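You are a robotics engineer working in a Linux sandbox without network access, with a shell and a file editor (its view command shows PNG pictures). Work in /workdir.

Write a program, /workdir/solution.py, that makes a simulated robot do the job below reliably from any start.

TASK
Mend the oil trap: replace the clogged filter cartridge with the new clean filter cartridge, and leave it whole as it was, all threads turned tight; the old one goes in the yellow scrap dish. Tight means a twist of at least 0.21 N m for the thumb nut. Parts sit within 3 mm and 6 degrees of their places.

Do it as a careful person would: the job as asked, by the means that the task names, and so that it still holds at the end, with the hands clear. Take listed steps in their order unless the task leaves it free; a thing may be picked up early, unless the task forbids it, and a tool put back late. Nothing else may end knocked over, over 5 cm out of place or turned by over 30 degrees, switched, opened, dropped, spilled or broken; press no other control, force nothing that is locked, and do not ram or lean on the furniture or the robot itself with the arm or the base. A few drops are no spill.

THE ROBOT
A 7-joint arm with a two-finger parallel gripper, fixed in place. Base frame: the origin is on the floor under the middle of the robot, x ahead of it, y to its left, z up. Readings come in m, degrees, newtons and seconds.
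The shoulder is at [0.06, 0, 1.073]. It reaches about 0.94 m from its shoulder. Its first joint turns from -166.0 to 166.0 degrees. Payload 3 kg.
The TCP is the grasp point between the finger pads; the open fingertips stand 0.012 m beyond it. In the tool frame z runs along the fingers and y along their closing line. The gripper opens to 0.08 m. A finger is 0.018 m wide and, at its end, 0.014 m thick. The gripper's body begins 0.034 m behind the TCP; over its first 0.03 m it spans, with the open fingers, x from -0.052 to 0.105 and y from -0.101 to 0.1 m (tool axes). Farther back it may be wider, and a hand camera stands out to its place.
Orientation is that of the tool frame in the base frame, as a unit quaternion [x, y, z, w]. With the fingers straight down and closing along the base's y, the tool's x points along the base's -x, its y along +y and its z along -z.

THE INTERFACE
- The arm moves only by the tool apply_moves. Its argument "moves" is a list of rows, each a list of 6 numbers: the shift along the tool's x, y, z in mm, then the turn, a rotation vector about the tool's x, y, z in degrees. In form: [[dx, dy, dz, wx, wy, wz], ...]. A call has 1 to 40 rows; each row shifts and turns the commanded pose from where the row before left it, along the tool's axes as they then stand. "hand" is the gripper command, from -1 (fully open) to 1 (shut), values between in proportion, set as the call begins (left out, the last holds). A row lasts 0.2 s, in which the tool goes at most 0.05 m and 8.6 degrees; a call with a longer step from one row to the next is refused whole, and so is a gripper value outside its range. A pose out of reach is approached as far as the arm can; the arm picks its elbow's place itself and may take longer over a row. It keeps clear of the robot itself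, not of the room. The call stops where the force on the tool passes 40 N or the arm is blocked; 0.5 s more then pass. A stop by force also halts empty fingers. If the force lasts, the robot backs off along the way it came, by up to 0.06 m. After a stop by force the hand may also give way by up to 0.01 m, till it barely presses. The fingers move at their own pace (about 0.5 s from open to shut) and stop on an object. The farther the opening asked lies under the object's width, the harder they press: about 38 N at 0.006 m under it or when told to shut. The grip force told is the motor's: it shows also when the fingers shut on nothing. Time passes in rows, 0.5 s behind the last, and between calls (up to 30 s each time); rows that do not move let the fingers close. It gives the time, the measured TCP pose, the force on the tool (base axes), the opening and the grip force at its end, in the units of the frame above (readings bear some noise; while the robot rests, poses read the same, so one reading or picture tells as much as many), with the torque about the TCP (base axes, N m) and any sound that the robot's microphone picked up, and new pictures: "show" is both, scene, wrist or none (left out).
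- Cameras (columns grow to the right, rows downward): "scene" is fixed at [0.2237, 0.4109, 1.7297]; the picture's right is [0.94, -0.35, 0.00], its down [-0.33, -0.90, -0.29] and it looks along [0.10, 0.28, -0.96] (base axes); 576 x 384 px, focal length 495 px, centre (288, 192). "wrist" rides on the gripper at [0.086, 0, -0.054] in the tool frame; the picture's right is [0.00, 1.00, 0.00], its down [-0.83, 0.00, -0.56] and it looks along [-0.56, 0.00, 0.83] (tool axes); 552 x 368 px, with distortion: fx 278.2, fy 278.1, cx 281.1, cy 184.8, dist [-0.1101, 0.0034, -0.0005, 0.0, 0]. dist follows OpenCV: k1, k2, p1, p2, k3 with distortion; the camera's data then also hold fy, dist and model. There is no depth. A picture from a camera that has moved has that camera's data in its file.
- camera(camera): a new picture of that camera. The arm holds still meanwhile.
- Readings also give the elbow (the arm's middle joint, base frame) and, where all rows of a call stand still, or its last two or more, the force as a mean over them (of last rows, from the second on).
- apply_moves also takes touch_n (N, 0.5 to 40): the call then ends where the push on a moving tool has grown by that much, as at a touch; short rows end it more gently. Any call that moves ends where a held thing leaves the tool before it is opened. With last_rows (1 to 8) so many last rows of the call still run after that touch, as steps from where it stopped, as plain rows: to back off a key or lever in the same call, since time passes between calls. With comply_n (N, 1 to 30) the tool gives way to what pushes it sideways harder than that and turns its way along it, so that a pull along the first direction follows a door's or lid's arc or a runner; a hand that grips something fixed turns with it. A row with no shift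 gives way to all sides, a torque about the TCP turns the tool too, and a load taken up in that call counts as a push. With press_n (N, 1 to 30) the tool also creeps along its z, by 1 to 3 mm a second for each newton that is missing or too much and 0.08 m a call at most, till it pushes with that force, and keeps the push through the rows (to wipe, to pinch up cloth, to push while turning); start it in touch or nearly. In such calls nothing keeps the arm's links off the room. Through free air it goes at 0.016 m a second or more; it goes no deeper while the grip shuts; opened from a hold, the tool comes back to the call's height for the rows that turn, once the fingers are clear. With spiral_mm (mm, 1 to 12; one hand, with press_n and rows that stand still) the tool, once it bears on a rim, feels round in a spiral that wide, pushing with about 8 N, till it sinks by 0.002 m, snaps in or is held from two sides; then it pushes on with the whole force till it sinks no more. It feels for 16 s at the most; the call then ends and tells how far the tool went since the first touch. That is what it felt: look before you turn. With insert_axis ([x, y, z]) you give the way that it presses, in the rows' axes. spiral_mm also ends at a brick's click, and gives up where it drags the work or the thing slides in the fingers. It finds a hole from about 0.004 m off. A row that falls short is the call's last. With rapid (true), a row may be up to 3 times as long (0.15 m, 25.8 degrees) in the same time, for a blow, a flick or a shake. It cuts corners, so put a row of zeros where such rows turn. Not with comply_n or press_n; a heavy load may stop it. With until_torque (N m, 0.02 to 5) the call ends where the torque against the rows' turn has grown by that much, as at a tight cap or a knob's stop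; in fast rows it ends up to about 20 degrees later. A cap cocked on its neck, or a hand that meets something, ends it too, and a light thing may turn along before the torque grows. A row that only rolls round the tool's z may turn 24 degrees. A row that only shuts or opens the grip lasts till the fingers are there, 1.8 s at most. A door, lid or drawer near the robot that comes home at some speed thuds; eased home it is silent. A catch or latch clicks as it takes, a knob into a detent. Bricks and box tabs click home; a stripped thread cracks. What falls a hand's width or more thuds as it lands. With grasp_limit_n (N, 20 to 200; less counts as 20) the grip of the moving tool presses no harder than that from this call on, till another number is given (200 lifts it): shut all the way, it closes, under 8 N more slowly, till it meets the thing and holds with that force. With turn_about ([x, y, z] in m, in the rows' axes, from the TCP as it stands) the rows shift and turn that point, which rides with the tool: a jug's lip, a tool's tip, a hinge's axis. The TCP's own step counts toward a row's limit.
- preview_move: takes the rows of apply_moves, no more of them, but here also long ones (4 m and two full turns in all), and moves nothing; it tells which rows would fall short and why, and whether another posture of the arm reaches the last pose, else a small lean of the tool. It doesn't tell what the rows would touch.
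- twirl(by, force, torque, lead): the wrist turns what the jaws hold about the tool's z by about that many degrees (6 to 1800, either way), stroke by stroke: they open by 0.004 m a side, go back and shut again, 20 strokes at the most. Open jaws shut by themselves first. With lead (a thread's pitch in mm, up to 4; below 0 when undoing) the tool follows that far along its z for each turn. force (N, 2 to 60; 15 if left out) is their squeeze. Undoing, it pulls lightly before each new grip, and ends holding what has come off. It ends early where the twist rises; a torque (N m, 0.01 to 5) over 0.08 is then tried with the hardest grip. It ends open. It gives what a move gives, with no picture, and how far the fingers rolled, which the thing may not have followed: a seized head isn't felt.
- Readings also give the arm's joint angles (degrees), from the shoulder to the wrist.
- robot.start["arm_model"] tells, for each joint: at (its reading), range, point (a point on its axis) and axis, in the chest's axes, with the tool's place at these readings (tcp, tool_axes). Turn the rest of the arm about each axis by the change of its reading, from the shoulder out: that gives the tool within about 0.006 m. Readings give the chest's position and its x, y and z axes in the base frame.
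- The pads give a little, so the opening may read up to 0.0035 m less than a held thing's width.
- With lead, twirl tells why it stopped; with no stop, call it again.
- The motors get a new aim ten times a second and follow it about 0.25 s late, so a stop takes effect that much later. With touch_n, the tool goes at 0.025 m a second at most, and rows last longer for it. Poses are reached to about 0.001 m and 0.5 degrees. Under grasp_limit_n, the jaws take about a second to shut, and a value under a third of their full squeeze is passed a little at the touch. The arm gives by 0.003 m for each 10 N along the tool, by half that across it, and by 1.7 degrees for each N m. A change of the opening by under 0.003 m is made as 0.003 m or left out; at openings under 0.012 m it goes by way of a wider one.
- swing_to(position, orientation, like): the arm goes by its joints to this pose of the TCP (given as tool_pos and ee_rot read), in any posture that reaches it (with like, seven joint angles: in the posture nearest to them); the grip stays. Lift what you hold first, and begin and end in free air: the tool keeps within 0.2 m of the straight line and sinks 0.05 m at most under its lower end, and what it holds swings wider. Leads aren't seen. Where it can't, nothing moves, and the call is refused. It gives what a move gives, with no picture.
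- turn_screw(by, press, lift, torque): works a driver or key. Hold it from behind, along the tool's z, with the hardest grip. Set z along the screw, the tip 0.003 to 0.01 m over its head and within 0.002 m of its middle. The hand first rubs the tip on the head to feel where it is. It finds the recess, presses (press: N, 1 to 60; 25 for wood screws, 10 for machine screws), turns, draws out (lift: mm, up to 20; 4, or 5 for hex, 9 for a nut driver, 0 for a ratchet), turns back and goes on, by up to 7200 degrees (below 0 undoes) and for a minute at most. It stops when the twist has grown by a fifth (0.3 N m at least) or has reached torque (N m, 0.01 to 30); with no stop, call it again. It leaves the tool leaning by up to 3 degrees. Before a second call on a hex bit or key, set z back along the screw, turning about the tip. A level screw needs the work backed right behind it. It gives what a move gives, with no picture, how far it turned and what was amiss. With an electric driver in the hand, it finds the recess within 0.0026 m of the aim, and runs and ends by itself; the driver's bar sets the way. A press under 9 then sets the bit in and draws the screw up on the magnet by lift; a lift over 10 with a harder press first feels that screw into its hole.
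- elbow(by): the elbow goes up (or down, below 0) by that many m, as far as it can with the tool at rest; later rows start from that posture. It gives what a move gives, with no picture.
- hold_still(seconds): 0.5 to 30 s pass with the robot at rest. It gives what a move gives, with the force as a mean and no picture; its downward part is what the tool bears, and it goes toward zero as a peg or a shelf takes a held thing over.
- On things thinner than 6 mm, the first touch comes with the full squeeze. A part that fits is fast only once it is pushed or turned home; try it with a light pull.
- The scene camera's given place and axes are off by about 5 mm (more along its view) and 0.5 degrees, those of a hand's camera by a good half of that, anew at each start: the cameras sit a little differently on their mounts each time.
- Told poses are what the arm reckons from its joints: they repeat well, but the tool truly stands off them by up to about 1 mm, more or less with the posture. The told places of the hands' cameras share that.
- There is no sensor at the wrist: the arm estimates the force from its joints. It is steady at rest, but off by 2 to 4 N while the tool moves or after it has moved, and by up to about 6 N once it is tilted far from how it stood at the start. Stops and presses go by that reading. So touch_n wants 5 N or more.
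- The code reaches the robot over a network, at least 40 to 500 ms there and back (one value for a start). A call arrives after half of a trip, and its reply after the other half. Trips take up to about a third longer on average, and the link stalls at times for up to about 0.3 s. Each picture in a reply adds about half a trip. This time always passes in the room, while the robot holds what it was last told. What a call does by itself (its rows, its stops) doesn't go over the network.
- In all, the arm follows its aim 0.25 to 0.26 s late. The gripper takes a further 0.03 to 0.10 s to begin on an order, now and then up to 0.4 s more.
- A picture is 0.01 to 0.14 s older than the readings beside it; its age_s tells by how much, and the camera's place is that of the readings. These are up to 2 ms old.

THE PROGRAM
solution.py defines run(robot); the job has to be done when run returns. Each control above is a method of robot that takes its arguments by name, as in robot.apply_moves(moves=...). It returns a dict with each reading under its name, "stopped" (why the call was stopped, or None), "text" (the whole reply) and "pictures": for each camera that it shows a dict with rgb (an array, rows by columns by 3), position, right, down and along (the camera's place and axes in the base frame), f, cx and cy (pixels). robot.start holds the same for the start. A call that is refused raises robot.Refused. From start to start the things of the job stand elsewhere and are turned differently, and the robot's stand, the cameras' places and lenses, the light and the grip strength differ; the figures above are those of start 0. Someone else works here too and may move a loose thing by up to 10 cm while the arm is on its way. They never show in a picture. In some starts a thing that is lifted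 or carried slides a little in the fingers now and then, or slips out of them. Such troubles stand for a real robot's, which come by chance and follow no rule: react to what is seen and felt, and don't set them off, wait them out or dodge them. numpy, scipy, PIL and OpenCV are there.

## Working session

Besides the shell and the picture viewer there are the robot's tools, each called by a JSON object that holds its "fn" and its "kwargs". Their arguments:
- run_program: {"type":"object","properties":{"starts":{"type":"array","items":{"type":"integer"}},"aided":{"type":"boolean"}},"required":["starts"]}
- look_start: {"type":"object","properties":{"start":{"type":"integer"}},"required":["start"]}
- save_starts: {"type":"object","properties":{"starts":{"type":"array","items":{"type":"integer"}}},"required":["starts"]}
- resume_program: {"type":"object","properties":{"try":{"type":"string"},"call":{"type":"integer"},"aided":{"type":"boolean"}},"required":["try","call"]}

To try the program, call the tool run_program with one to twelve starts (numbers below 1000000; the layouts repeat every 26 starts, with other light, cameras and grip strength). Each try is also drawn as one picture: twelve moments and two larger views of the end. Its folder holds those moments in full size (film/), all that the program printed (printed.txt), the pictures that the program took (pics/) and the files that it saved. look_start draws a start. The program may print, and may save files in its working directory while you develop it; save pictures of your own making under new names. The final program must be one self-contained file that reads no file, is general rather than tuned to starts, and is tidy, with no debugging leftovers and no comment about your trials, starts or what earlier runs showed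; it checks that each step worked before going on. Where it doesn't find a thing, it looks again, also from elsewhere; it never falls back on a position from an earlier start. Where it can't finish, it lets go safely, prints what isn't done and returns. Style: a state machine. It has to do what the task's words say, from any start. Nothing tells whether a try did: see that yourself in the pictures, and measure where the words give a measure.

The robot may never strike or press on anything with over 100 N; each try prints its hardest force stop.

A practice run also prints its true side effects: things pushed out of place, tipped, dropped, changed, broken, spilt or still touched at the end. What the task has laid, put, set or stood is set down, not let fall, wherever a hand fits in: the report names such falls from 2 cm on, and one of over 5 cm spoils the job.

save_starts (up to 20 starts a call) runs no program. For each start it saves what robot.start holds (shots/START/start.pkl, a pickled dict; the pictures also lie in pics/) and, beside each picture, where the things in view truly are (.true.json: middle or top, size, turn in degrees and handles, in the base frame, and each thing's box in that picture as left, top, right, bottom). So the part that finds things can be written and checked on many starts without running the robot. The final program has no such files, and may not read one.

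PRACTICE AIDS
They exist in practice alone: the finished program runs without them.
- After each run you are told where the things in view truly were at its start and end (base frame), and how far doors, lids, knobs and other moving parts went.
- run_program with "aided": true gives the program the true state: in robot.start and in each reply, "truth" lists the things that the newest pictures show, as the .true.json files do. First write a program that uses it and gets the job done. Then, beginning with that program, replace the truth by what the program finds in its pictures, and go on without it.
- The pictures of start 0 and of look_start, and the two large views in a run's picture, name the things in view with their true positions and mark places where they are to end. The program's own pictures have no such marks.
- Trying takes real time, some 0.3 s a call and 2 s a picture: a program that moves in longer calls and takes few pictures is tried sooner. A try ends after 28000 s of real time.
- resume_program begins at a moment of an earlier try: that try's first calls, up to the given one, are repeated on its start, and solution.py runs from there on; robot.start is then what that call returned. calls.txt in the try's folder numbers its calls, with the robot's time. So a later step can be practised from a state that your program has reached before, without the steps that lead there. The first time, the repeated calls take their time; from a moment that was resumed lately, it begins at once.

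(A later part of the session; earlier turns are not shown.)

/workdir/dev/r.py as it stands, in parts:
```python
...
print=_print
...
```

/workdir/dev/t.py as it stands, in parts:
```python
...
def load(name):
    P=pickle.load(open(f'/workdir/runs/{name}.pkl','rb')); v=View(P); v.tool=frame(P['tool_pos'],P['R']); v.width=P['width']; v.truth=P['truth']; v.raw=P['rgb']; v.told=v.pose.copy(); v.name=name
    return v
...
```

```bash
cd /workdir && dev/lg 021_start1 148 168 all; echo; dev/lg 021_start3 214 218 all; echo; dev/lg 021_start8 296 314 all; dev/lg 021_start8 366 374 all; grep -h twirl runs/021*/log.txt | sed 's/.*->//' | cut -c1-250
```

```text
[148 321] . apply 1 [0. 0. 0. 0. 0. 0.] {'hand': 1.0, gl: 25} -> [684.3 269.8 802.7] F [0.1, 0.5, 0.3] w 0.0573
[148 321] clasp bowl w 0.0573 err [ 0.2 -1. -0. ] tool-err [1. 0.3 0. ] local [-0.3 -0.1 47.7]
[149 324] . apply 8 [ 0. 0. -30. 0. 0. 0.] {'touch_n': 13} -> [684.4 269.5 832.6] F [-0.4, 0.2, -1.0] w 0.0576
[150 327] . apply 9 [-106.2 72.1 -81.7 -0.1 0.1 -9.1] {} -> [566.7 320.9 914.6] F [-0.6, 1.4, -1.2] w 0.0576
[151 328] . apply 1 [-1. -0.6 -1.1 -0.3 0. 0.3] {} -> [566.5 323. 915.4] F [-1.1, 0.7, -1.0] w 0.0575
[152 328] see_held bowl True [] err [ 0.3 -0.9 -0.3] tilt 0.4/0 tool-err [0.9 0.3 0.3] local [-0.3 -0.1 47.7]
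[153 330] . apply 1 [ 0. 0. 0. 0. -0. -0.] {} -> [566.5 322.9 915.5] F [-1.1, 0.8, -1.0] w 0.0575
[154 337] . apply 36 [ -0.2 -0.3 148. -0. 0. -0. ] {'touch_n': 7} -> [565.5 322.5 775.2] F [-0.8, -0.2, 0.9] w 0.0575 ["stopped in row 34: the force on the tool changed by as much as was asked; the co
[154 337] lower bowl above -0.5 err [ 0.3 -1.4 -0.5] tilt 0.2/0 tool-err [1.3 0.6 0.5] local [-0.3 -0.1 47.7]
[155 339] . apply 1 [0. 0. 0. 0. 0. 0.] {'hand': -0.92, gl: 200} -> [565.6 322.5 775.2] F [0.1, -0.1, 0.0] w 0.0764
[156 341] . apply 6 [ 0.4 0.3 -105. 0. -0. 0. ] {} -> [565.9 322. 880.4] F [0.3, 0.4, 0.3] w 0.0764
[157 341] spot bowl 0.95 [0.66, 0.66, 0.95] err [82. 90.7 4. ]
[157 341] let_go bowl err [82. 90.7 4. ]
[157 341] ===== SCRAP_CLOGGED
[158 343] !! TRUE bowl at rest [-82. -90.7 -4. 0. ] [0.565, 0.324, 0.761] 0 -90.0
[158 343] . apply 1 [0. 0. 0. 0. 0. 0.] {'hand': -0.42, gl: 200} -> [565.9 322. 880.3] F [0.2, 0.4, 0.3] w 0.0566
[159 345] . apply 4 [109.9 -68.5 0.3 0.1 -0.2 9.1] {} -> [685.2 269.2 879.9] F [-1.0, 0.7, -0.1] w 0.0566
[160 346] . apply 1 [-1.2 0.8 -0.1 0.4 0.2 0. ] {} -> [683.5 270.6 879.6] F [-0.6, 0.8, 0.0] w 0.0566
[161 346] spot oil trap 1.15 [1.15] err [-0. -1.1 -0.5] dyaw -0.4
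[162 348] . apply 1 [-0. -0. 0. -0. -0. 0.] {} -> [683.6 270.6 879.6] F [-0.6, 0.8, -0.1] w 0.0566
[163 352] . apply 18 [ 0. 0. 84. 0. 0. -0.] {'touch_n': 11} -> [683.6 270.5 796.6] F [-0.5, 0.6, 0.5] w 0.0566
[164 354] . apply 1 [0. 0. 0. 0. 0. 0.] {'hand': 1.0, gl: 25} -> [683.7 270.5 796.8] F [-0.5, 0.5, 0.5] w 0.0377
[164 354] clasp clogged cartridge w 0.0377 err [ 0. -1.1 0. ] tool-err [0.9 0.5 0. ] local [ 0.5 0.1 41.8]
[165 357] . apply 8 [ 0. 0. -30. -0. 0. 0.] {'touch_n': 13} -> [683.4 270.3 826.5] F [-1.0, 0.7, -0.2] w 0.0377
[166 361] . apply 14 [-165.4 6.8 -84.1 0. 0.3 67.7] {} -> [681.7 446.4 910.9] F [-0.5, -0.6, -0.1] w 0.0377
[167 362] . apply 1 [ 0.6 -0.9 1.1 -0.1 0.1 0.3] {} -> [681.5 444.9 909.6] F [-0.3, -0.4, -0.2] w 0.0377
[168 362] see_held clogged cartridge True [1.06, 1.07] err [ 0.9 -1.4 -0.4] tilt 0.6/0 tool-err [ 0.5 -1.6 0.4] local [-0.5 -0.4 42. ]
[168 362] spot scrap dish 0.88 [0.88] err [-2.3 -2.5 -0. ] tilt 0.0/None dyaw -0.5

[214 382] . apply 1 [ 0.2 -0.1 0. 0. -0. 0.1] {} -> [452.6 673.1 879.5] F [-0.2, -0.4, 1.0] w 0.0446
[215 388] . apply 29 [ 0. -0. 138.5 -0. 0. -0. ] {'touch_n': 11} -> [453.1 673.2 743.2] F [0.7, -1.0, 0.7] w 0.0446
[216 389] . apply 1 [0. 0. 0. 0. 0. 0.] {'hand': 1.0, gl: 200} -> [453.2 673.2 742.5] F [0.1, -0.6, 1.0] w 0.0254
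[216 389] clasp clamp bar w 0.0254 err [-0. 0.3 -0. ] dyaw -1.1 tool-err [-0.2 -0.3 0. ] local [-0.2 -0. 14.5]
[217 390] !! TRUE clamp bar in hand [ 0.2 0.8 108.5 -0. ] [0.452, 0.673, 0.734] 0 -35.0
[217 390] . apply 13 [-121.5 159.1 -140.7 -0.1 -0.2 -29.2] {} -> [452.9 673.5 851. ] F [1.3, 0.1, 0.3] w 0.0 ['stopped in row 4: the held thing left the tool; the commanded pose is now the measured on
[217 390] PRINT Trying to fit the clamp bar: the arm did not get where it was sent (stopped in row 4: the held thing left the tool; the commanded pose is now the measured one).
[217 390] ===== RECOVER
[218 392] . apply 7 [ -0.1 0. -29.1 0. 0. 0. ] {'touch_n': 22} -> [453. 673.7 879.7] F [0.2, 0.6, -0.7] w 0.0

[296 544] . apply 1 [0. 0. 0. 0. 0. 0.] {'hand': -0.18, gl: 200} -> [322.3 630.7 848. ] F [2.3, -0.2, 1.1] w 0.047
[297 548] . apply 18 [ 36.6 -81.2 -32.4 0. -0. 115.3] {} -> [422.2 596.5 880. ] F [-0.3, -0.2, 1.9] w 0.047
[298 548] spot first nut 1.08 [1.08] err [ 1.6 -0.7 0.5] yaw -19.0
[299 549] . apply 1 [-0.3 0. 0. 0. -0. 0. ] {} -> [422.5 596.1 879.8] F [0.0, -0.7, 1.8] w 0.047
[300 556] . apply 29 [ 0. 0. 137.5 0. -0. -0. ] {'touch_n': 11} -> [422.3 596.6 741.8] F [2.1, 1.2, -0.7] w 0.047
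[301 557] . apply 1 [0. 0. 0. 0. 0. 0.] {'hand': 1.0, gl: 200} -> [422.1 596.3 742.9] F [2.2, 0.3, -0.1] w 0.0278
[301 557] clasp first nut w 0.0278 err [ 1.4 0.5 -0.5] yaw -19.0 tool-err [-1.4 -0.3 0.5] local [-0.4 -0. 14.9]
[302 561] . apply 13 [ 49.2 202.6 -140.2 -0.1 -0. -16.4] {} -> [253. 718.3 883.3] F [0.5, -1.3, 1.7] w 0.0278
[303 561] see_held first nut True [1.02, 1.02] err [1. 0.9 0.1] tilt 0.3/0 yaw -3.0 tool-err [-1.3 -0.1 -0.1] local [-0.4 0.4 14.7]
[303 561] spot oil trap 0.90 [0.9] err [ 0.3 0.7 -0.5] dyaw -1.4
[304 562] . apply 1 [-0.7 0.3 0. -0. -0.3 0. ] {} -> [253.5 719.3 883.6] F [0.6, -0.2, 1.9] w 0.0278
[305 564] . apply 4 [ 0.1 -0. 14.8 0. -0. -0. ] {'touch_n': 11} -> [253.4 719.7 868.4] F [-0.7, -0.6, 1.0] w 0.0278
[306 564] see_held first nut True [1.02, 1.02] err [0.7 0.5 0.4] tilt 0.2/0 yaw -3.0 tool-err [-0.8 -0.2 -0.4] local [-0. -0.4 14.5]
[306 564] spot oil trap 0.87 [0.87] err [ 1.1 0.2 -0.5] dyaw -1.3
[307 565] . apply 1 [-0.5 -0.1 0. 0. 0.1 -0. ] {} -> [253.4 719.7 868.7] F [-0.8, -0.5, 1.0] w 0.0278
[308 568] . apply 11 [ 0.1 -0. 21.2 -0. 0. -0. ] {'touch_n': 7} -> [253.4 719.5 859.1] F [-0.9, -1.0, 1.7] w 0.0278 ["stopped in row 8: the force on the tool changed by as much as was asked; the comma
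[308 568] lower first nut above 4.3 err [0.7 0.3 0.1] tilt 0.2/0 yaw -3.0 tool-err [-0.7 -0.3 -0.1] local [-0. -0.4 14.5]
[309 576] !! TRUE oil trap at rest [-3.1 6.8 0.5 -0. ] [0.285, 0.682, 0.787] 0 -45.0
[309 576] !! TRUE clean cartridge at rest [-3.1 6.8 -0. 0. ] [0.285, 0.682, 0.78] 0 -72.0
[309 576] !! TRUE bowl at rest [-3.1 5.8 -0. 0. ] [0.285, 0.681, 0.788] 0 -18.0
[309 576] !! TRUE clamp bar at rest [-3.1 5.8 1. 1. ] [0.285, 0.681, 0.828] 1 -45.0
[309 576] !! TRUE second nut at rest [ 1.7 11.1 -0.6 -0. ] [0.324, 0.642, 0.84] 0 105.0
[309 576] . apply 3 [0. 0. 0. 0. 0. 0.] {'press_n': 8, 'spiral_mm': 3, 'insert_axis': [0.0, -0.0, 1.0]} -> [246.1 722.1 855.6] F [-4.7, 6.0, 0.8] w 0.0278 ['the tool went since the first touch: [-0.00
[310 577] . apply 1 [0. 0. 0. 0. 0. 0.] {} -> [246. 722.1 855.4] F [-6.3, 4.4, 1.8] w 0.0278
[311 579] . apply 6 [ 0. -0. 8.8 0. 0. 0. ] {'touch_n': 7} -> [245.9 722.3 855.3] F [-1.2, 0.0, 2.9] w 0.0275 ["stopped in row 5: the force on the tool changed by as much as was asked; the commanded p
[311 579] lower first nut above 0.5 err [1.3 0.1 0.3] tilt 0.3/0 yaw -6.0 tool-err [-0.9 -0.9 -0.3] local [-0. -0.4 14.5]
[312 580] . apply 1 [0. 0. 0. 0. 0. 0.] {'hand': -0.18, gl: 200} -> [245.9 722.2 855.1] F [-1.1, -0.2, 1.5] w 0.0465
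[313 581] !! TRUE first nut at rest [-8.8 2.5 0.2 -0. ] [0.245, 0.722, 0.848] 0 -6.0
[313 581] . apply 4 [ -0.1 -0.1 -24.9 0. 0. 0. ] {} -> [245.5 722.3 880.1] F [1.4, 0.1, -0.1] w 0.0465
[314 581] spot oil trap 0.86 [0.16, 0.86] err [ 0.4 0.4 -0.5] dyaw -0.7
[314 581] see_seated first nut True [1.09] err [ 1.3 0.5 -0.2] yaw -6.0
[314 581] let_go first nut err [ 1.3 0.5 -0.2] yaw -6.0
[366 670] . apply 8 [ 0. 0. 31.9 0. 0. -0. ] {'touch_n': 11} -> [243.9 722.3 847.5] F [1.0, -0.3, 1.3] w 0.0467
[367 671] . apply 2 [ 0. 0. 0. 0. 0. -0.] {'hand': 0.0, gl: 200} -> [243.9 722.3 847.5] F [1.0, -0.4, 1.3] w 0.0398
[369 674] . apply 10 [ 0. 0. 0. 0. 0. -195.] {'hand': 0.0, gl: 200} -> [244.4 722.6 847.9] F [1.2, 1.7, 0.8] w 0.0398
[371 675] . apply 1 [ 0.2 -0.1 0.2 -0. -0. 0. ] {} -> [244. 722.6 847.6] F [1.0, 1.6, 0.9] w 0.0398
[371 675] gauge first nut height 0.09 err [ 0.3 -0.1 -0.1] yaw 48.0
[372 712] !! TRUE first nut at rest [ 2.7 2.1 0.1 -0. ] [0.247, 0.725, 0.841] 0 43.0
[372 712] . twirl 0 {'by': 400, 'lead': 1.25, 'torque': 0.35, 'force': 15} -> [245.8 727.3 847.3] F [2.1, 0.1, 2.1] w 0.043 ['fingers rolled: 400.0', 'strokes: 5']
[373 713] . apply 1 [0. 0. 0. 0. 0. 0.] {'hand': -0.18, gl: 200} -> [245.8 727.3 847.3] F [2.1, 0.0, 2.1] w 0.047
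[373 713] PRINT Trying to tighten the nuts: the first thumb nut has not come tight.
[373 713] ===== RECOVER
[374 715] . apply 8 [ 0.1 -0.1 -32.8 0. 0. 0. ] {'touch_n': 22} -> [245.7 727.3 880.1] F [-0.6, 0.7, -0.8] w 0.047
[374 715] ===== TIGHTEN
 [400.4 610.6 847.1] F [2.4, 0.9, 0.0] w 0.0436 ['fingers rolled: 129.0', 'strokes: 3', 'stopped: the twist at the wrist rose to the torque asked for']
 [512.3 593.4 846.6] F [2.1, 0.5, 0.5] w 0.0419 ['fingers rolled: 400.0', 'strokes: 3']
 [400.1 615.7 846.1] F [1.5, 0.5, -0.3] w 0.0434 ['fingers rolled: 190.0', 'strokes: 4', 'stopped: the twist at the wrist rose to the torque asked for']
 [511.7 588.9 846.7] F [1.9, 0.0, -0.3] w 0.0432 ['fingers rolled: 400.0', 'strokes: 6']
 [402.3 614.1 845.5] F [1.8, 0.5, 1.6] w 0.0442 ['fingers rolled: 80.0', 'strokes: 4', 'stopped: the twist at the wrist rose to the torque asked for']
 [511.4 588.1 848.3] F [1.7, 0.4, -1.2] w 0.0443 ['fingers rolled: 235.0', 'strokes: 6', 'stopped: the twist at the wrist rose to the torque asked for']
 [402.9 615.8 846.4] F [1.6, 0.7, 0.9] w 0.0439 ['fingers rolled: 21.0', 'strokes: 2', 'stopped: the twist at the wrist rose to the torque asked for']
 [230.8 556.1 848.2] F [1.3, 0.4, -0.2] w 0.0443 ['fingers rolled: 210.0', 'strokes: 4', 'stopped: the twist at the wrist rose to the torque asked for']
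 [343.3 556.1 848.3] F [0.7, -0.7, -0.3] w 0.0435 ['fingers rolled: 36.0', 'strokes: 2', 'stopped: the twist at the wrist rose to the torque asked for']
 [230.9 556.  846.8] F [1.0, -0.9, -0.1] w 0.0421 ['fingers rolled: 63.0', 'strokes: 3', 'stopped: the twist at the wrist rose to the torque asked for']
 [245.8 727.3 847.3] F [2.1, 0.1, 2.1] w 0.043 ['fingers rolled: 400.0', 'strokes: 5']
 [247.9 725.7 848.5] F [1.7, -0.8, 0.5] w 0.0418 ['fingers rolled: 243.0', 'strokes: 5', 'stopped: the twist at the wrist rose to the torque asked for']
 [321.2 640.9 848.2] F [-0.2, -0.3, 0.7] w 0.0435 ['fingers rolled: 21.0', 'strokes: 2', 'stopped: the twist at the wrist rose to the torque asked for']
 [249.1 726.2 848. ] F [1.2, 0.2, 0.8] w 0.0415 ['fingers rolled: 1.0', 'strokes: 2', 'stopped: the twist at the wrist rose to the torque asked for']
```

```bash
cd /workdir && cat >> dev/r.py <<'EOF'
def raw(run):
    f=open(f'/workdir/runs/{run}/raw.pk','rb'); out=[]
    while True:
        try: out.append(pickle.load(f))
        except EOFError: return out
EOF
cat > /tmp/h1.py <<'EOF'
import sys; sys.path.insert(0,'/workdir/dev')
from r import *
def desc(o):
    T=o['truth']; g=lambda n:[t for t in T if t['name']==n]
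    return ' '.join(f"nut {t['yaw']:.0f} {t['foot_top_z'][0]}" for t in g('thumb nut'))+' '+' '.join(f"base {t['yaw']} {t['centre'][:2]}" for t in g('oil trap base'))+' '.join(f" bar {t['tilt']}" for t in g('clamp bar'))
for run in sys.argv[1:]:
    R=raw(run); print(run)
    for i,(n,name,kw,o) in enumerate(R):
        if name=='twirl': print(n,desc(R[i-1][3]),'\n  ->',desc(o),[l[:22] for l in o['text'].split('\n') if l.startswith(('fingers','strokes','stopped'))],o['moment'])
        if 'spiral_mm' in kw: print(o['text'][-420:])
EOF
python3 /tmp/h1.py 021_start13 021_start8 021_start3; grep -h 'gauge' runs/021_start13/log.txt | tail -22 | cut -c1-110;  grep -h 'lower' runs/021_start{8,13}/log.txt | cut -c1-100
```

```text
021_start13
372 nut -173 0.833 nut -36 0.833 base -8.0 [0.456, 0.603] bar 0 
  -> nut 56 0.833 nut -35 0.833 base -8.0 [0.456, 0.603] bar 0 ['fingers rolled: 129.0', 'strokes: 3', 'stopped: the twist at '] [0.0, 0.22, 0.01]
384 nut 56 0.833 nut -35 0.833 base -8.0 [0.456, 0.603] bar 0 
  -> nut 55 0.833 nut -169 0.833 base -9.0 [0.456, 0.603] bar 0 ['fingers rolled: 400.0', 'strokes: 3'] [-0.03, 0.12, 0.06]
397 nut 55 0.833 nut -169 0.833 base -9.0 [0.456, 0.603] bar 0 
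  -> nut 52 0.833 nut -172 0.833 base -12.0 [0.457, 0.603] bar 0 ['fingers rolled: 190.0', 'strokes: 4', 'stopped: the twist at '] [0.11, 0.07, -0.11]
409 nut 52 0.833 nut -172 0.833 base -12.0 [0.457, 0.603] bar 0 
  -> nut 51 0.833 nut -177 0.833 base -13.0 [0.457, 0.602] bar 0 ['fingers rolled: 400.0', 'strokes: 6'] [0.13, 0.21, 0.04]
423 nut 51 0.833 nut -177 0.833 base -13.0 [0.457, 0.602] bar 0 
  -> nut 51 0.833 nut -178 0.833 base -14.0 [0.457, 0.602] bar 0 ['fingers rolled: 80.0', 'strokes: 4', 'stopped: the twist at '] [0.06, -0.01, -0.06]
435 nut 51 0.833 nut -178 0.833 base -14.0 [0.457, 0.602] bar 0 
  -> nut 50 0.833 nut 177 0.833 base -14.0 [0.457, 0.602] bar 0 ['fingers rolled: 235.0', 'strokes: 6', 'stopped: the twist at '] [0.05, 0.04, -0.03]
450 nut 50 0.833 nut 177 0.833 base -14.0 [0.457, 0.602] bar 0 
  -> nut 50 0.833 nut 177 0.833 base -14.0 [0.457, 0.602] bar 0 ['fingers rolled: 21.0', 'strokes: 2', 'stopped: the twist at '] [-0.1, 0.06, 0.07]
021_start8
, 7.8]
mean force: [1.58, -0.3, 7.93]
moment: [0.06, 0.04, 0.08]
width: 0.0565
grip_force: 20.9
joint angles: [47.0, 54.8, 31.6, 83.8, -32.9, 51.0, -80.3]
elbow: [0.232, 0.248, 1.198]
joints allow a turn about the tool's z of: [240.0, -140.0]
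the tool went since the first touch: [-0.0016, -0.0001, -0.0008]
chest position: [0.0002, -0.0001, 1.0729]
chest axes: [[1.0, 0.0, 0.0], [0.0, 1.0, 0.0002], [0.0, -0.0002, 1.0]]
7.3, 74.8, -16.4, 56.1, 35.0]
elbow: [0.171, 0.2751, 1.2091]
joints allow a turn about the tool's z of: [100.0, -260.0]
the tool went since the first touch: [-0.0074, 0.0025, -0.0033]
chest position: [-0.0, 0.0004, 1.0729]
chest axes: [[1.0, 0.0002, 0.0001], [-0.0002, 1.0, -0.0003], [-0.0001, 0.0003, 1.0]]
stopped in row 3: it sank and bears again, or is held from two sides; the commanded pose is now the measured one
372 nut 48 0.833 nut 104 0.833 base -46.0 [0.283, 0.682] bar 0 
  -> nut 43 0.833 nut 101 0.833 base -49.0 [0.284, 0.683] bar 0 ['fingers rolled: 400.0', 'strokes: 5'] [0.02, 0.16, -0.05]
385 nut 43 0.833 nut 101 0.833 base -49.0 [0.284, 0.683] bar 0 
  -> nut 37 0.833 nut 101 0.833 base -49.0 [0.284, 0.683] bar 0 ['fingers rolled: 243.0', 'strokes: 5', 'stopped: the twist at '] [0.11, 0.21, 0.05]
397 nut 37 0.833 nut 101 0.833 base -49.0 [0.284, 0.683] bar 0 
  -> nut 37 0.833 nut 101 0.833 base -49.0 [0.284, 0.683] bar 0 ['fingers rolled: 21.0', 'strokes: 2', 'stopped: the twist at '] [0.09, -0.03, -0.04]
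409 nut 37 0.833 nut 101 0.833 base -49.0 [0.284, 0.683] bar 0 
  -> nut 37 0.833 nut 101 0.833 base -49.0 [0.284, 0.683] bar 0 ['fingers rolled: 1.0', 'strokes: 2', 'stopped: the twist at '] [0.01, 0.14, -0.02]
021_start3
385 nut 109 0.834 nut 173 0.833 base 1.0 [0.287, 0.557] bar 0 
  -> nut -141 0.833 nut 173 0.833 base 0.0 [0.287, 0.556] bar 0 ['fingers rolled: 210.0', 'strokes: 4', 'stopped: the twist at '] [0.15, -0.03, 0.02]
397 nut -141 0.833 nut 173 0.833 base 0.0 [0.287, 0.556] bar 0 
  -> nut -141 0.833 nut 166 0.833 base 0.0 [0.287, 0.556] bar 0 ['fingers rolled: 36.0', 'strokes: 2', 'stopped: the twist at '] [0.12, -0.17, -0.04]
409 nut -141 0.833 nut 166 0.833 base 0.0 [0.287, 0.556] bar 0 
  -> nut -143 0.833 nut 166 0.833 base 0.0 [0.287, 0.557] bar 0 ['fingers rolled: 63.0', 'strokes: 3', 'stopped: the twist at '] [0.37, -0.13, -0.05]
[55 100] gauge first thumb nut height 7.58 err [-0.  0.  0.] tilt 0.0/0 yaw -6.0 (0.4s)
[82 144] gauge second thumb nut height 0.00 err [0.1 0.3 0.8] tilt 0.0/0 yaw -7.0 (0.4s)
[93 165] gauge second thumb nut height 2.33 err [-1.2 -0.1  0.1] tilt 0.0/0 yaw -7.0 (0.4s)
[104 186] gauge second thumb nut height 4.71 err [-0.7  0.3  0.5] tilt 0.0/0 yaw -5.0 (0.4s)
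[116 208] gauge second thumb nut height 7.17 err [-0.   0.1 -0.1] tilt 0.0/0 yaw -1.0 (0.5s)
[261 458] gauge second thumb nut height 7.22 err [-0.4 -0.4 -0. ] tilt 0.0/0 yaw -170.0 (0.5s)
[267 467] gauge second thumb nut height 6.47 err [-0.3 -0.1  0.2] tilt 0.0/0 yaw -44.0 (0.4s)
[273 476] gauge second thumb nut height 5.72 err [-0.3 -0.1  0.5] tilt 0.0/0 yaw 76.0 (0.5s)
[279 484] gauge second thumb nut height 4.79 err [-0.1 -0.2  0.6] tilt 0.0/0 yaw -165.0 (0.4s)
[290 505] gauge second thumb nut height 2.29 err [ 0.2 -0.1  0.1] tilt 0.0/0 yaw -165.0 (0.5s)
[324 560] gauge first thumb nut height 7.55 err [ 0.4  0.  -0. ] tilt 0.0/0 yaw 116.0 (0.5s)
[330 569] gauge first thumb nut height 6.60 err [0.2 0.1 0. ] tilt 0.0/0 yaw -125.0 (0.5s)
[337 578] gauge first thumb nut height 5.89 err [ 0.2 -0.1  0.3] tilt 0.0/0 yaw -5.0 (0.4s)
[343 586] gauge first thumb nut height 5.02 err [-0.3 -0.3  0.4] tilt 0.0/0 yaw 113.0 (0.4s)
[353 606] gauge first thumb nut height 2.48 err [-0.2  0.6 -0.1] tilt 0.0/0 yaw 112.0 (0.4s)
[371 636] gauge first thumb nut height 0.47 err [-0.7  0.3 -0.1] tilt 0.0/0 yaw -173.0 (0.4s)
[383 666] gauge second thumb nut height 0.09 err [-0.5  0.1 -0.1] tilt 0.0/0 yaw -35.0 (0.5s)
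[396 705] gauge first thumb nut height -0.10 err [-0.4 -0.1  0.3] tilt 0.0/0 yaw 55.0 (0.4s)
[408 745] gauge second thumb nut height -0.23 err [-0.3  0.7  0.5] tilt 0.0/0 yaw -172.0 (0.4s)
[422 803] gauge first thumb nut height -0.10 err [-0.2  0.1  0.3] tilt 0.0/0 yaw 51.0 (0.5s)
[434 840] gauge second thumb nut height -0.26 err [-0.8  0.2  0.5] tilt 0.0/0 yaw -178.0 (0.4s)
[449 902] gauge first thumb nut height -0.07 err [-0.2 -0.5  0.4] tilt 0.0/0 yaw 50.0 (0.4s)
[59 122] lower first thumb nut above -0.1 err [ 0.8  0.8 -0.6] tilt 0.1/1 yaw -19.0 tool-err [-1.1  
[114 226] lower second thumb nut above -0.1 err [-0.6 -1.2 -0.6] tilt 0.3/0 yaw -170.0 tool-err [-1.
[129 258] lower clamp bar above 0.3 err [-0.8 -0.8  0.3] tilt 0.4/0 dyaw -0.1 tool-err [-1.1 -0.  -0
[146 289] lower bowl above -0.1 err [-0.1 -0.5 -0.1] tilt 0.3/0 tool-err [0.1 0.5 0.1] local [-0.9  
[162 318] lower clogged cartridge above 0.0 err [-1.2 -0.2  0. ] tilt 0.1/0 tool-err [-1.2  0.1 -0. 
[181 350] lower clean cartridge above 0.0 err [-0.3  0.8  0. ] tilt 0.2/0 tool-err [-0.8  0.4 -0. ] 
[199 379] lower bowl above 5.1 err [-1.   0.3  0.1] tilt 0.2/1 tool-err [-1.1 -0.1 -0.1] local [ 0.6
[202 399] lower bowl above -1.0 err [-2.1  0.6 -1. ] tilt 0.3/0 tool-err [-2.2 -0.2  1. ] local [ 0.
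[220 427] lower clamp bar above 0.3 err [-0.2  1.1  0.3] tilt 0.3/0 dyaw 0.1 tool-err [-1.  -0.5 -0.
[239 454] lower second thumb nut above 0.5 err [-0.1  0.9 -0.2] tilt 0.3/0 yaw -172.0 tool-err [-0.8
[308 568] lower first thumb nut above 4.3 err [0.7 0.3 0.1] tilt 0.2/0 yaw -3.0 tool-err [-0.7 -0.3 
[311 579] lower first thumb nut above 0.5 err [1.3 0.1 0.3] tilt 0.3/0 yaw -6.0 tool-err [-0.9 -0.9 
[66 127] lower first thumb nut above 0.3 err [-0.2  0.4 -0.2] tilt 0.3/0 yaw 128.0 tool-err [ 0.3 -0
[124 229] lower second thumb nut above -0.3 err [-0.5 -0.1 -0.8] tilt 0.1/0 yaw 176.0 tool-err [-0.4
[139 262] lower clamp bar above 0.3 err [-0.1  0.2  0.3] tilt 0.2/0 dyaw -0.2 tool-err [ 0.1  0.2 -0
[155 292] lower bowl above 0.0 err [-0.4  0.2  0. ] tilt 0.3/0 tool-err [-0.4  0.1 -0. ] local [ 0.3
[171 322] lower clogged cartridge above -0.1 err [ 0.2  0.4 -0.1] tilt 0.2/1 tool-err [-0.  -0.5  0.
[191 356] lower clean cartridge above 0.1 err [-0.8  0.4  0.1] tilt 0.2/0 tool-err [-0.8  0.3 -0.1] 
[209 384] lower bowl above -0.0 err [-0.   0.5 -0. ] tilt 0.0/0 tool-err [-0.4 -0.3  0. ] local [ 1.
[228 415] lower clamp bar above 0.3 err [0.3 0.6 0.3] tilt 0.1/0 dyaw -0.1 tool-err [-0.2  0.7 -0.3]
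[246 442] lower second thumb nut above 0.2 err [-0.4 -0.3  0. ] tilt 0.3/0 yaw -170.0 tool-err [ 0.3
[311 545] lower first thumb nut above 0.3 err [ 0.   0.1 -0.2] tilt 0.1/0 yaw 116.0 tool-err [-0.1 -
```

```bash
cd /workdir && ls && ls src dev runs && wc -l src/*.py dev/*.py
```

```text
core.py
dev
pics
runs
shots
solution.py
src
start0
dev:
__pycache__
ed.py
hooks.py
last.sh
lg
lg.py
lib.py
mk.py
mont.py
pk.py
r.py
t.py

runs:
002_start1
005_start3
006_start3
007_start3
008_start3
009_start3
010_start3
011_start3
012_start3
013_start3
014_start3
015_start3
016_start3
017_start3
018_start0
018_start1
018_start11
018_start17
018_start21
018_start22
018_start26
018_start4
018_start43
018_start8
019_start13
019_start3
020_start1
020_start13
020_start3
020_start8
021_start1
021_start13
021_start3
021_start8

src:
a_geom.py
b_parts.py
c_view.py
d_find.py
e_arm.py
f_bench.py
g_eyes.py
h_hand.py
i_nuts.py
j_job.py
  177 src/a_geom.py
  141 src/b_parts.py
  156 src/c_view.py
   65 src/d_find.py
  146 src/e_arm.py
  220 src/f_bench.py
  177 src/g_eyes.py
  200 src/h_hand.py
  109 src/i_nuts.py
  211 src/j_job.py
    5 dev/ed.py
  118 dev/hooks.py
    6 dev/lg.py
   76 dev/lib.py
   10 dev/mk.py
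   16 dev/mont.py
   16 dev/pk.py
   46 dev/r.py
   43 dev/t.py
 1938 total
```

```bash
cd /workdir && cat src/a_geom.py src/b_parts.py
```

```text
from copy import copy
from enum import Enum
from functools import cache, cached_property
from itertools import product

import cv2
import numpy as np
from scipy.spatial.transform import Rotation


# ------------------------------------------------------------------ geometry

UP = np.array([0.0, 0.0, 1.0])


def turn(axis, degrees):
    return Rotation.from_euler(axis, degrees, degrees=True).as_matrix()


def frame(position=(0, 0, 0), axes=np.eye(3)):
    pose = np.eye(4)
    pose[:3, :3], pose[:3, 3] = axes, position
    return pose


def upright(x, y, z, yaw=0.0):
    return frame((x, y, z), turn("z", yaw))


def nudge(step):
    """The pose of a shift (m) and a rotation vector (degrees)."""
    return frame(step[:3], Rotation.from_rotvec(step[3:], degrees=True).as_matrix())


def inverse(pose):
    return frame(-pose[:3, :3].T @ pose[:3, 3], pose[:3, :3].T)


def carry(pose, points):
    return np.asarray(points) @ pose[:3, :3].T + pose[:3, 3]


def carry_all(poses, points):
    return np.einsum("nij,pj->npi", poses[:, :3, :3], points, optimize=True) + poses[:, None, :3, 3]


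def raised(pose, height):
    return frame(UP * height) @ pose


def length(vectors):
    return np.linalg.norm(vectors, axis=-1)


def bearing(vector):
    return np.degrees(np.arctan2(vector[1], vector[0]))


def wrap(degrees, period=360.0):
    return (degrees + period / 2) % period - period / 2


def lean(pose):
    """Degrees between a pose's z axis and the vertical."""
    return np.degrees(np.arccos(np.clip(pose[2, 2], -1, 1)))


class Solid:
    """A prism along z over a rounded rectangle: a box, a cylinder or a tray."""

    def __init__(self, foot, top, half=(0, 0), radius=0.0, at=(0, 0)):
        self.foot, self.top, self.radius = foot, top, radius
        self.half, self.at = np.array(half, float), np.array(at, float)

    def moved(self, shift):
        return Solid(self.foot + shift[2], self.top + shift[2], self.half, self.radius, self.at + shift[:2])

    def beside(self, points):
        out = np.abs(points[..., :2] - self.at) - self.half
        return length(np.maximum(out, 0)) + np.minimum(out.max(-1), 0) - self.radius

    def distance(self, points):
        return np.maximum(self.beside(points), np.maximum(self.foot - points[..., 2], points[..., 2] - self.top))

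    def hides(self, points, eye, margin):
        """Whether the prism, grown by a margin, lies between the points and the eye."""
        ways = eye - points + 1e-9
        ends = (np.array([self.foot - margin, self.top + margin]) - points[:, 2:]) / ways[:, 2:]
        level = length(ways[:, :2])
        nearest = ((self.at - points[:, :2]) * ways[:, :2]).sum(1) / level ** 2
        reach = (length(self.half) + self.radius + margin) / level
        first = np.max([ends.min(1), nearest - reach, 0.001 / length(ways)], 0)
        last = np.min([ends.max(1), nearest + reach, np.ones(len(points))], 0)
        path = points + np.linspace(first, last, 11)[..., None] * ways
        return (first < last) & (self.beside(path) < margin).any(0)

    def rim(self, z, spacing):
        """Line pieces (middle, direction) round the prism at a height."""
        middles, ways = [], []
        for quarter in range(4):
            spin = turn("z", 90 * quarter)[:2, :2]
            across, along = np.roll(self.half, quarter)
            for share in shares(2 * along, spacing):
                middles.append(spin @ (across + self.radius, along * (2 * share - 1)))
                ways.append(spin[:, 1])
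            for share in shares(self.radius * np.pi / 2, spacing):
                out = turn("z", 90 * share)[:2, :2]
                middles.append(spin @ ((across, along) + self.radius * out[:, 0]))
                ways.append(spin @ out[:, 1])
        return np.insert(np.array(middles) + self.at, 2, z, 1), np.insert(np.array(ways), 2, 0, 1)

    def flanks(self, eye, spacing):
        """Line pieces of the two sides that bound a cylinder as seen from the eye."""
        sight = eye[:2] - self.at
        swing = np.degrees(np.arccos(min(1.0, self.radius / length(sight))))
        middles = [(*(self.at + self.radius * turn("z", bearing(sight) + side * swing)[:2, 0]),
                    self.foot + share * (self.top - self.foot))
                   for side in (-1, 1) for share in shares(self.top - self.foot, spacing)]
        return np.array(middles), np.tile(UP, (len(middles), 1))


def shares(span, spacing):
    count = int(np.ceil(span / spacing))
    return (np.arange(count) + 0.5) / max(count, 1)


class Shape:
    """The solids that a thing fills, and the edges and the colour by which a camera knows it."""

    def __init__(self, solids, lines=(), flanks=(), spots=(), paint=None, glass=False, crisp=0.85):
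        self.solids, self.lines, self.flanks = solids, list(lines), flanks
        self.spots, self.paint, self.glass = np.array(spots), paint, glass
        self.crisp = crisp  # the support that a good picture gives its outline
        self.round = bool(flanks)
        self.height = max(solid.top for solid in solids)
        self.middle = UP * (self.height + min(solid.foot for solid in solids)) / 2
        self.span = max(length(np.abs(solid.at) + solid.half) + solid.radius for solid in solids)

    @cached_property
    def skin(self):
        return np.vstack([solid.rim(z, 0.008)[0] for solid in self.solids
                          for z in np.linspace(solid.foot, solid.top, 2 + int((solid.top - solid.foot) / 0.025))])

    def with_parts(self, parts):
        """This shape with upright parts on it, given as shapes and their places; glass hides what is in it."""
        whole = copy(self)
        whole.solids = self.solids + [solid.moved(place[:3, 3]) for shape, place in parts for solid in shape.solids]
        whole.lines = self.lines + [(carry(place, points), ways @ place[:3, :3].T)
                                    for shape, place in parts if not shape.glass for points, ways in shape.lines]
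        return whole

    def distance(self, points):
        return np.min([solid.distance(points) for solid in self.solids], axis=0)

    def hides(self, points, eye, margin=-0.0002):
        """Whether the shape lies between the points and the eye (all in its own frame)."""
        return np.any([solid.hides(points, eye, margin) for solid in self.solids], axis=0)

    def edges(self, eye):
        """The edge pieces that show from the eye; of glass only the outer contour."""
        pieces = self.lines + [solid.flanks(eye, 0.002) for solid in self.flanks]
        points, ways = (np.vstack(column) for column in zip(*pieces))
        keep = ~self.hides(points, eye)
        if self.glass:
            keep &= ~self.hides(points, 2 * points - eye)
        return points[keep], ways[keep]


def gap(shape, pose, other, other_pose):
    """The room between two shapes; below 0 where they overlap."""
    between = inverse(other_pose) @ pose
    return min(other.distance(carry(between, shape.skin)).min(),
               shape.distance(carry(inverse(between), other.skin)).min())


def underside(shape, pose):
    return carry(pose, shape.skin)[:, 2].min()


# ----------------------------------------------------------------- the things
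# Each thing's frame stands in the middle of its foot; lengths are in metres.

def ramp(value, low, high):
    return np.clip((value - low) / (high - low), 0, 1)


def tones(rgb):
    """Brightness, blueness and greenness of colours."""
    red, green, blue = np.moveaxis(np.log(rgb + 6.0), -1, 0)
    return rgb[..., 1], blue - red, green - (red + blue) / 2


def slate(light, blue, green):
    return ramp(blue, -0.12, -0.02) * ramp(blue, 0.75, 0.6) * ramp(light, 165, 145) * ramp(light, 40, 55) \
        * ramp(np.abs(green), 0.12, 0.08)


def cobalt(light, blue, green):
    return ramp(blue, 0.1, 0.55) * ramp(light, 35, 50)


def yellow(light, blue, green):
    return ramp(green, 0.13, 0.22) * ramp(blue, -0.3, -0.5)


def pale(light, blue, green):
    return ramp(light, 85, 130) * ramp(blue, -0.5, -0.35) * ramp(np.abs(green), 0.12, 0.07)


def charcoal(light, blue, green):
    return ramp(light, 150, 120) * ramp(blue, 0.2, 0.05) * ramp(blue, -0.55, -0.4) * ramp(np.abs(green), 0.14, 0.08)


def ashen(light, blue, green):
    return ramp(light, 15, 30) * ramp(blue, 0.2, 0.08) * ramp(blue, -0.6, -0.45) * ramp(np.abs(green), 0.13, 0.08)


def brown(light, blue, green):
    return ramp(blue, -0.1, -0.3) * ramp(green, 0.2, 0.13)


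def mint(light, blue, green):
    return ramp(green, 0.06, 0.1) * ramp(blue, -0.55, -0.45)


def ring(radius, z, spacing=0.002, at=(0, 0)):
    return Solid(z, z, radius=radius, at=at).rim(z, spacing)


def patch(half_x, half_y, z, count=(4, 3)):
    return [(x, y, z) for x in np.linspace(-half_x, half_x, count[0]) for y in np.linspace(-half_y, half_y, count[1])]


BOARD_TOP = 0.728
BOARD_THICKNESS = 0.008
STUD_SPACING = 0.056
STUD_TOP = 0.117
BLOCK_TOP = 0.0344
RECESS_FLOOR = 0.027
BAR_SEAT = 0.093
NUT_SEAT = 0.105
THREAD_START = 0.112
THREAD_PITCH = 0.00125
DISH_FLOOR = 0.004
FINGERTIP = 0.012


def board_shape():
    slab = Solid(-BOARD_THICKNESS, 0, (0.25, 0.155))
    return Shape([slab], [slab.rim(0, 0.01)], spots=patch(0.235, 0.14, 0, (9, 6)), paint=slate)


def fixtures_shape():
    """The board's peg and the leaflet that leans behind it; the board's y points away from the robot."""
    peg = Solid(0, 0.006, radius=0.012, at=(0.162, -0.07))
    leaflet = [Solid(0, top, (0.25, 0.01), at=(0, y)) for y, top in ((0.2, 0.04), (0.225, 0.11), (0.255, 0.26))]
    return Shape([peg, *leaflet])


def base_shape():
    block = Solid(0, BLOCK_TOP, (0.078, 0.046))
    barbs = Solid(0.01, 0.026, (0.101, 0.007))
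    studs = [Solid(BLOCK_TOP, STUD_TOP, radius=0.004, at=(side * STUD_SPACING, 0)) for side in (-1, 1)]
    lines = [block.rim(BLOCK_TOP, 0.003), block.rim(0, 0.006), ring(0.0305, BLOCK_TOP, 0.004)]
    return Shape([block, barbs, *studs], lines, spots=patch(0.06, 0.037, BLOCK_TOP, (4, 2)), paint=pale, crisp=0.75)


def bar_shape():
    bar = Solid(0, 0.012, (0.071, 0.013))
    holes = [ring(0.0058, 0.012, 0.0015, (side * STUD_SPACING, 0)) for side in (-1, 1)]
    return Shape([bar], [bar.rim(0.012, 0.002), bar.rim(0, 0.003), *holes], spots=patch(0.035, 0.007, 0.012, (5, 2)),
                 paint=cobalt)


def nut_shape():
    head, hub = Solid(0.005, 0.015, radius=0.0141), Solid(0, 0.005, radius=0.008)
    return Shape([head, hub], [head.rim(0.015, 0.0015), head.rim(0.005, 0.002), ring(0.0045, 0.015, 0.001)], [head],
                 ring(0.009, 0.015, 0.008)[0], charcoal, crisp=0.58)


def cartridge_shape(paint):
    caps = [Solid(0, 0.0033, radius=0.0189), Solid(0.0467, 0.05, radius=0.0189)]
    pleats = Solid(0.0033, 0.0467, radius=0.0183)
    lines = [ring(0.0189, z) for z in (0, 0.0467, 0.05)] + [ring(0.0073, z) for z in (0, 0.05)]
    spots = np.vstack([ring(0.011, z, 0.02)[0] for z in (0.012, 0.03, 0.046)])
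    return Shape([*caps, pleats], lines, [pleats], spots, paint, crisp=0.6)


def bowl_shape():
    wall, crown = Solid(0, 0.0615, radius=0.029), Solid(0.0615, 0.066, radius=0.0255)
    lines = [wall.rim(0, 0.002), wall.rim(wall.top, 0.002), crown.rim(crown.top, 0.002)]
    return Shape([wall, crown], lines, [wall], glass=True, crisp=0.42)


def dish_shape():
    tray = Solid(0, 0.024, (0.032, 0.047), 0.018)
    return Shape([tray], [tray.rim(0.024, 0.004)], spots=patch(0.025, 0.04, 0.016), paint=yellow)


def finger_solids(opening):
    """Each finger steps outward from its pad toward the gripper's body."""
    steps = ((-0.005, FINGERTIP, 0, 0.0137), (-0.012, -0.005, 0.009, 0.0195), (-0.019, -0.012, 0.012, 0.024),
             (-0.034, -0.019, 0.004, 0.027))
    return [Solid(foot, top, (0.009, (far - near) / 2), at=(0, side * (opening + near + far) / 2))
            for side in (-1, 1) for foot, top, near, far in steps]


@cache
def hand_shape(opening):
    body = Solid(-0.11, -0.035, (0.018, 0.09), 0.01)
    plug = Solid(-0.11, -0.05, (0.012, 0.017), at=(-0.04, 0))
    camera = Solid(-0.11, -0.05, (0.038, 0.016), at=(0.067, 0))
    wrist = Solid(-0.25, -0.11, radius=0.06)
    return Shape([*finger_solids(opening), body, plug, camera, wrist])


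BOARD, BASE, BAR, NUT, BOWL, DISH = board_shape(), base_shape(), bar_shape(), nut_shape(), bowl_shape(), dish_shape()
CLEAN, CLOGGED, FIXTURES = cartridge_shape(ashen), cartridge_shape(brown), fixtures_shape()
```

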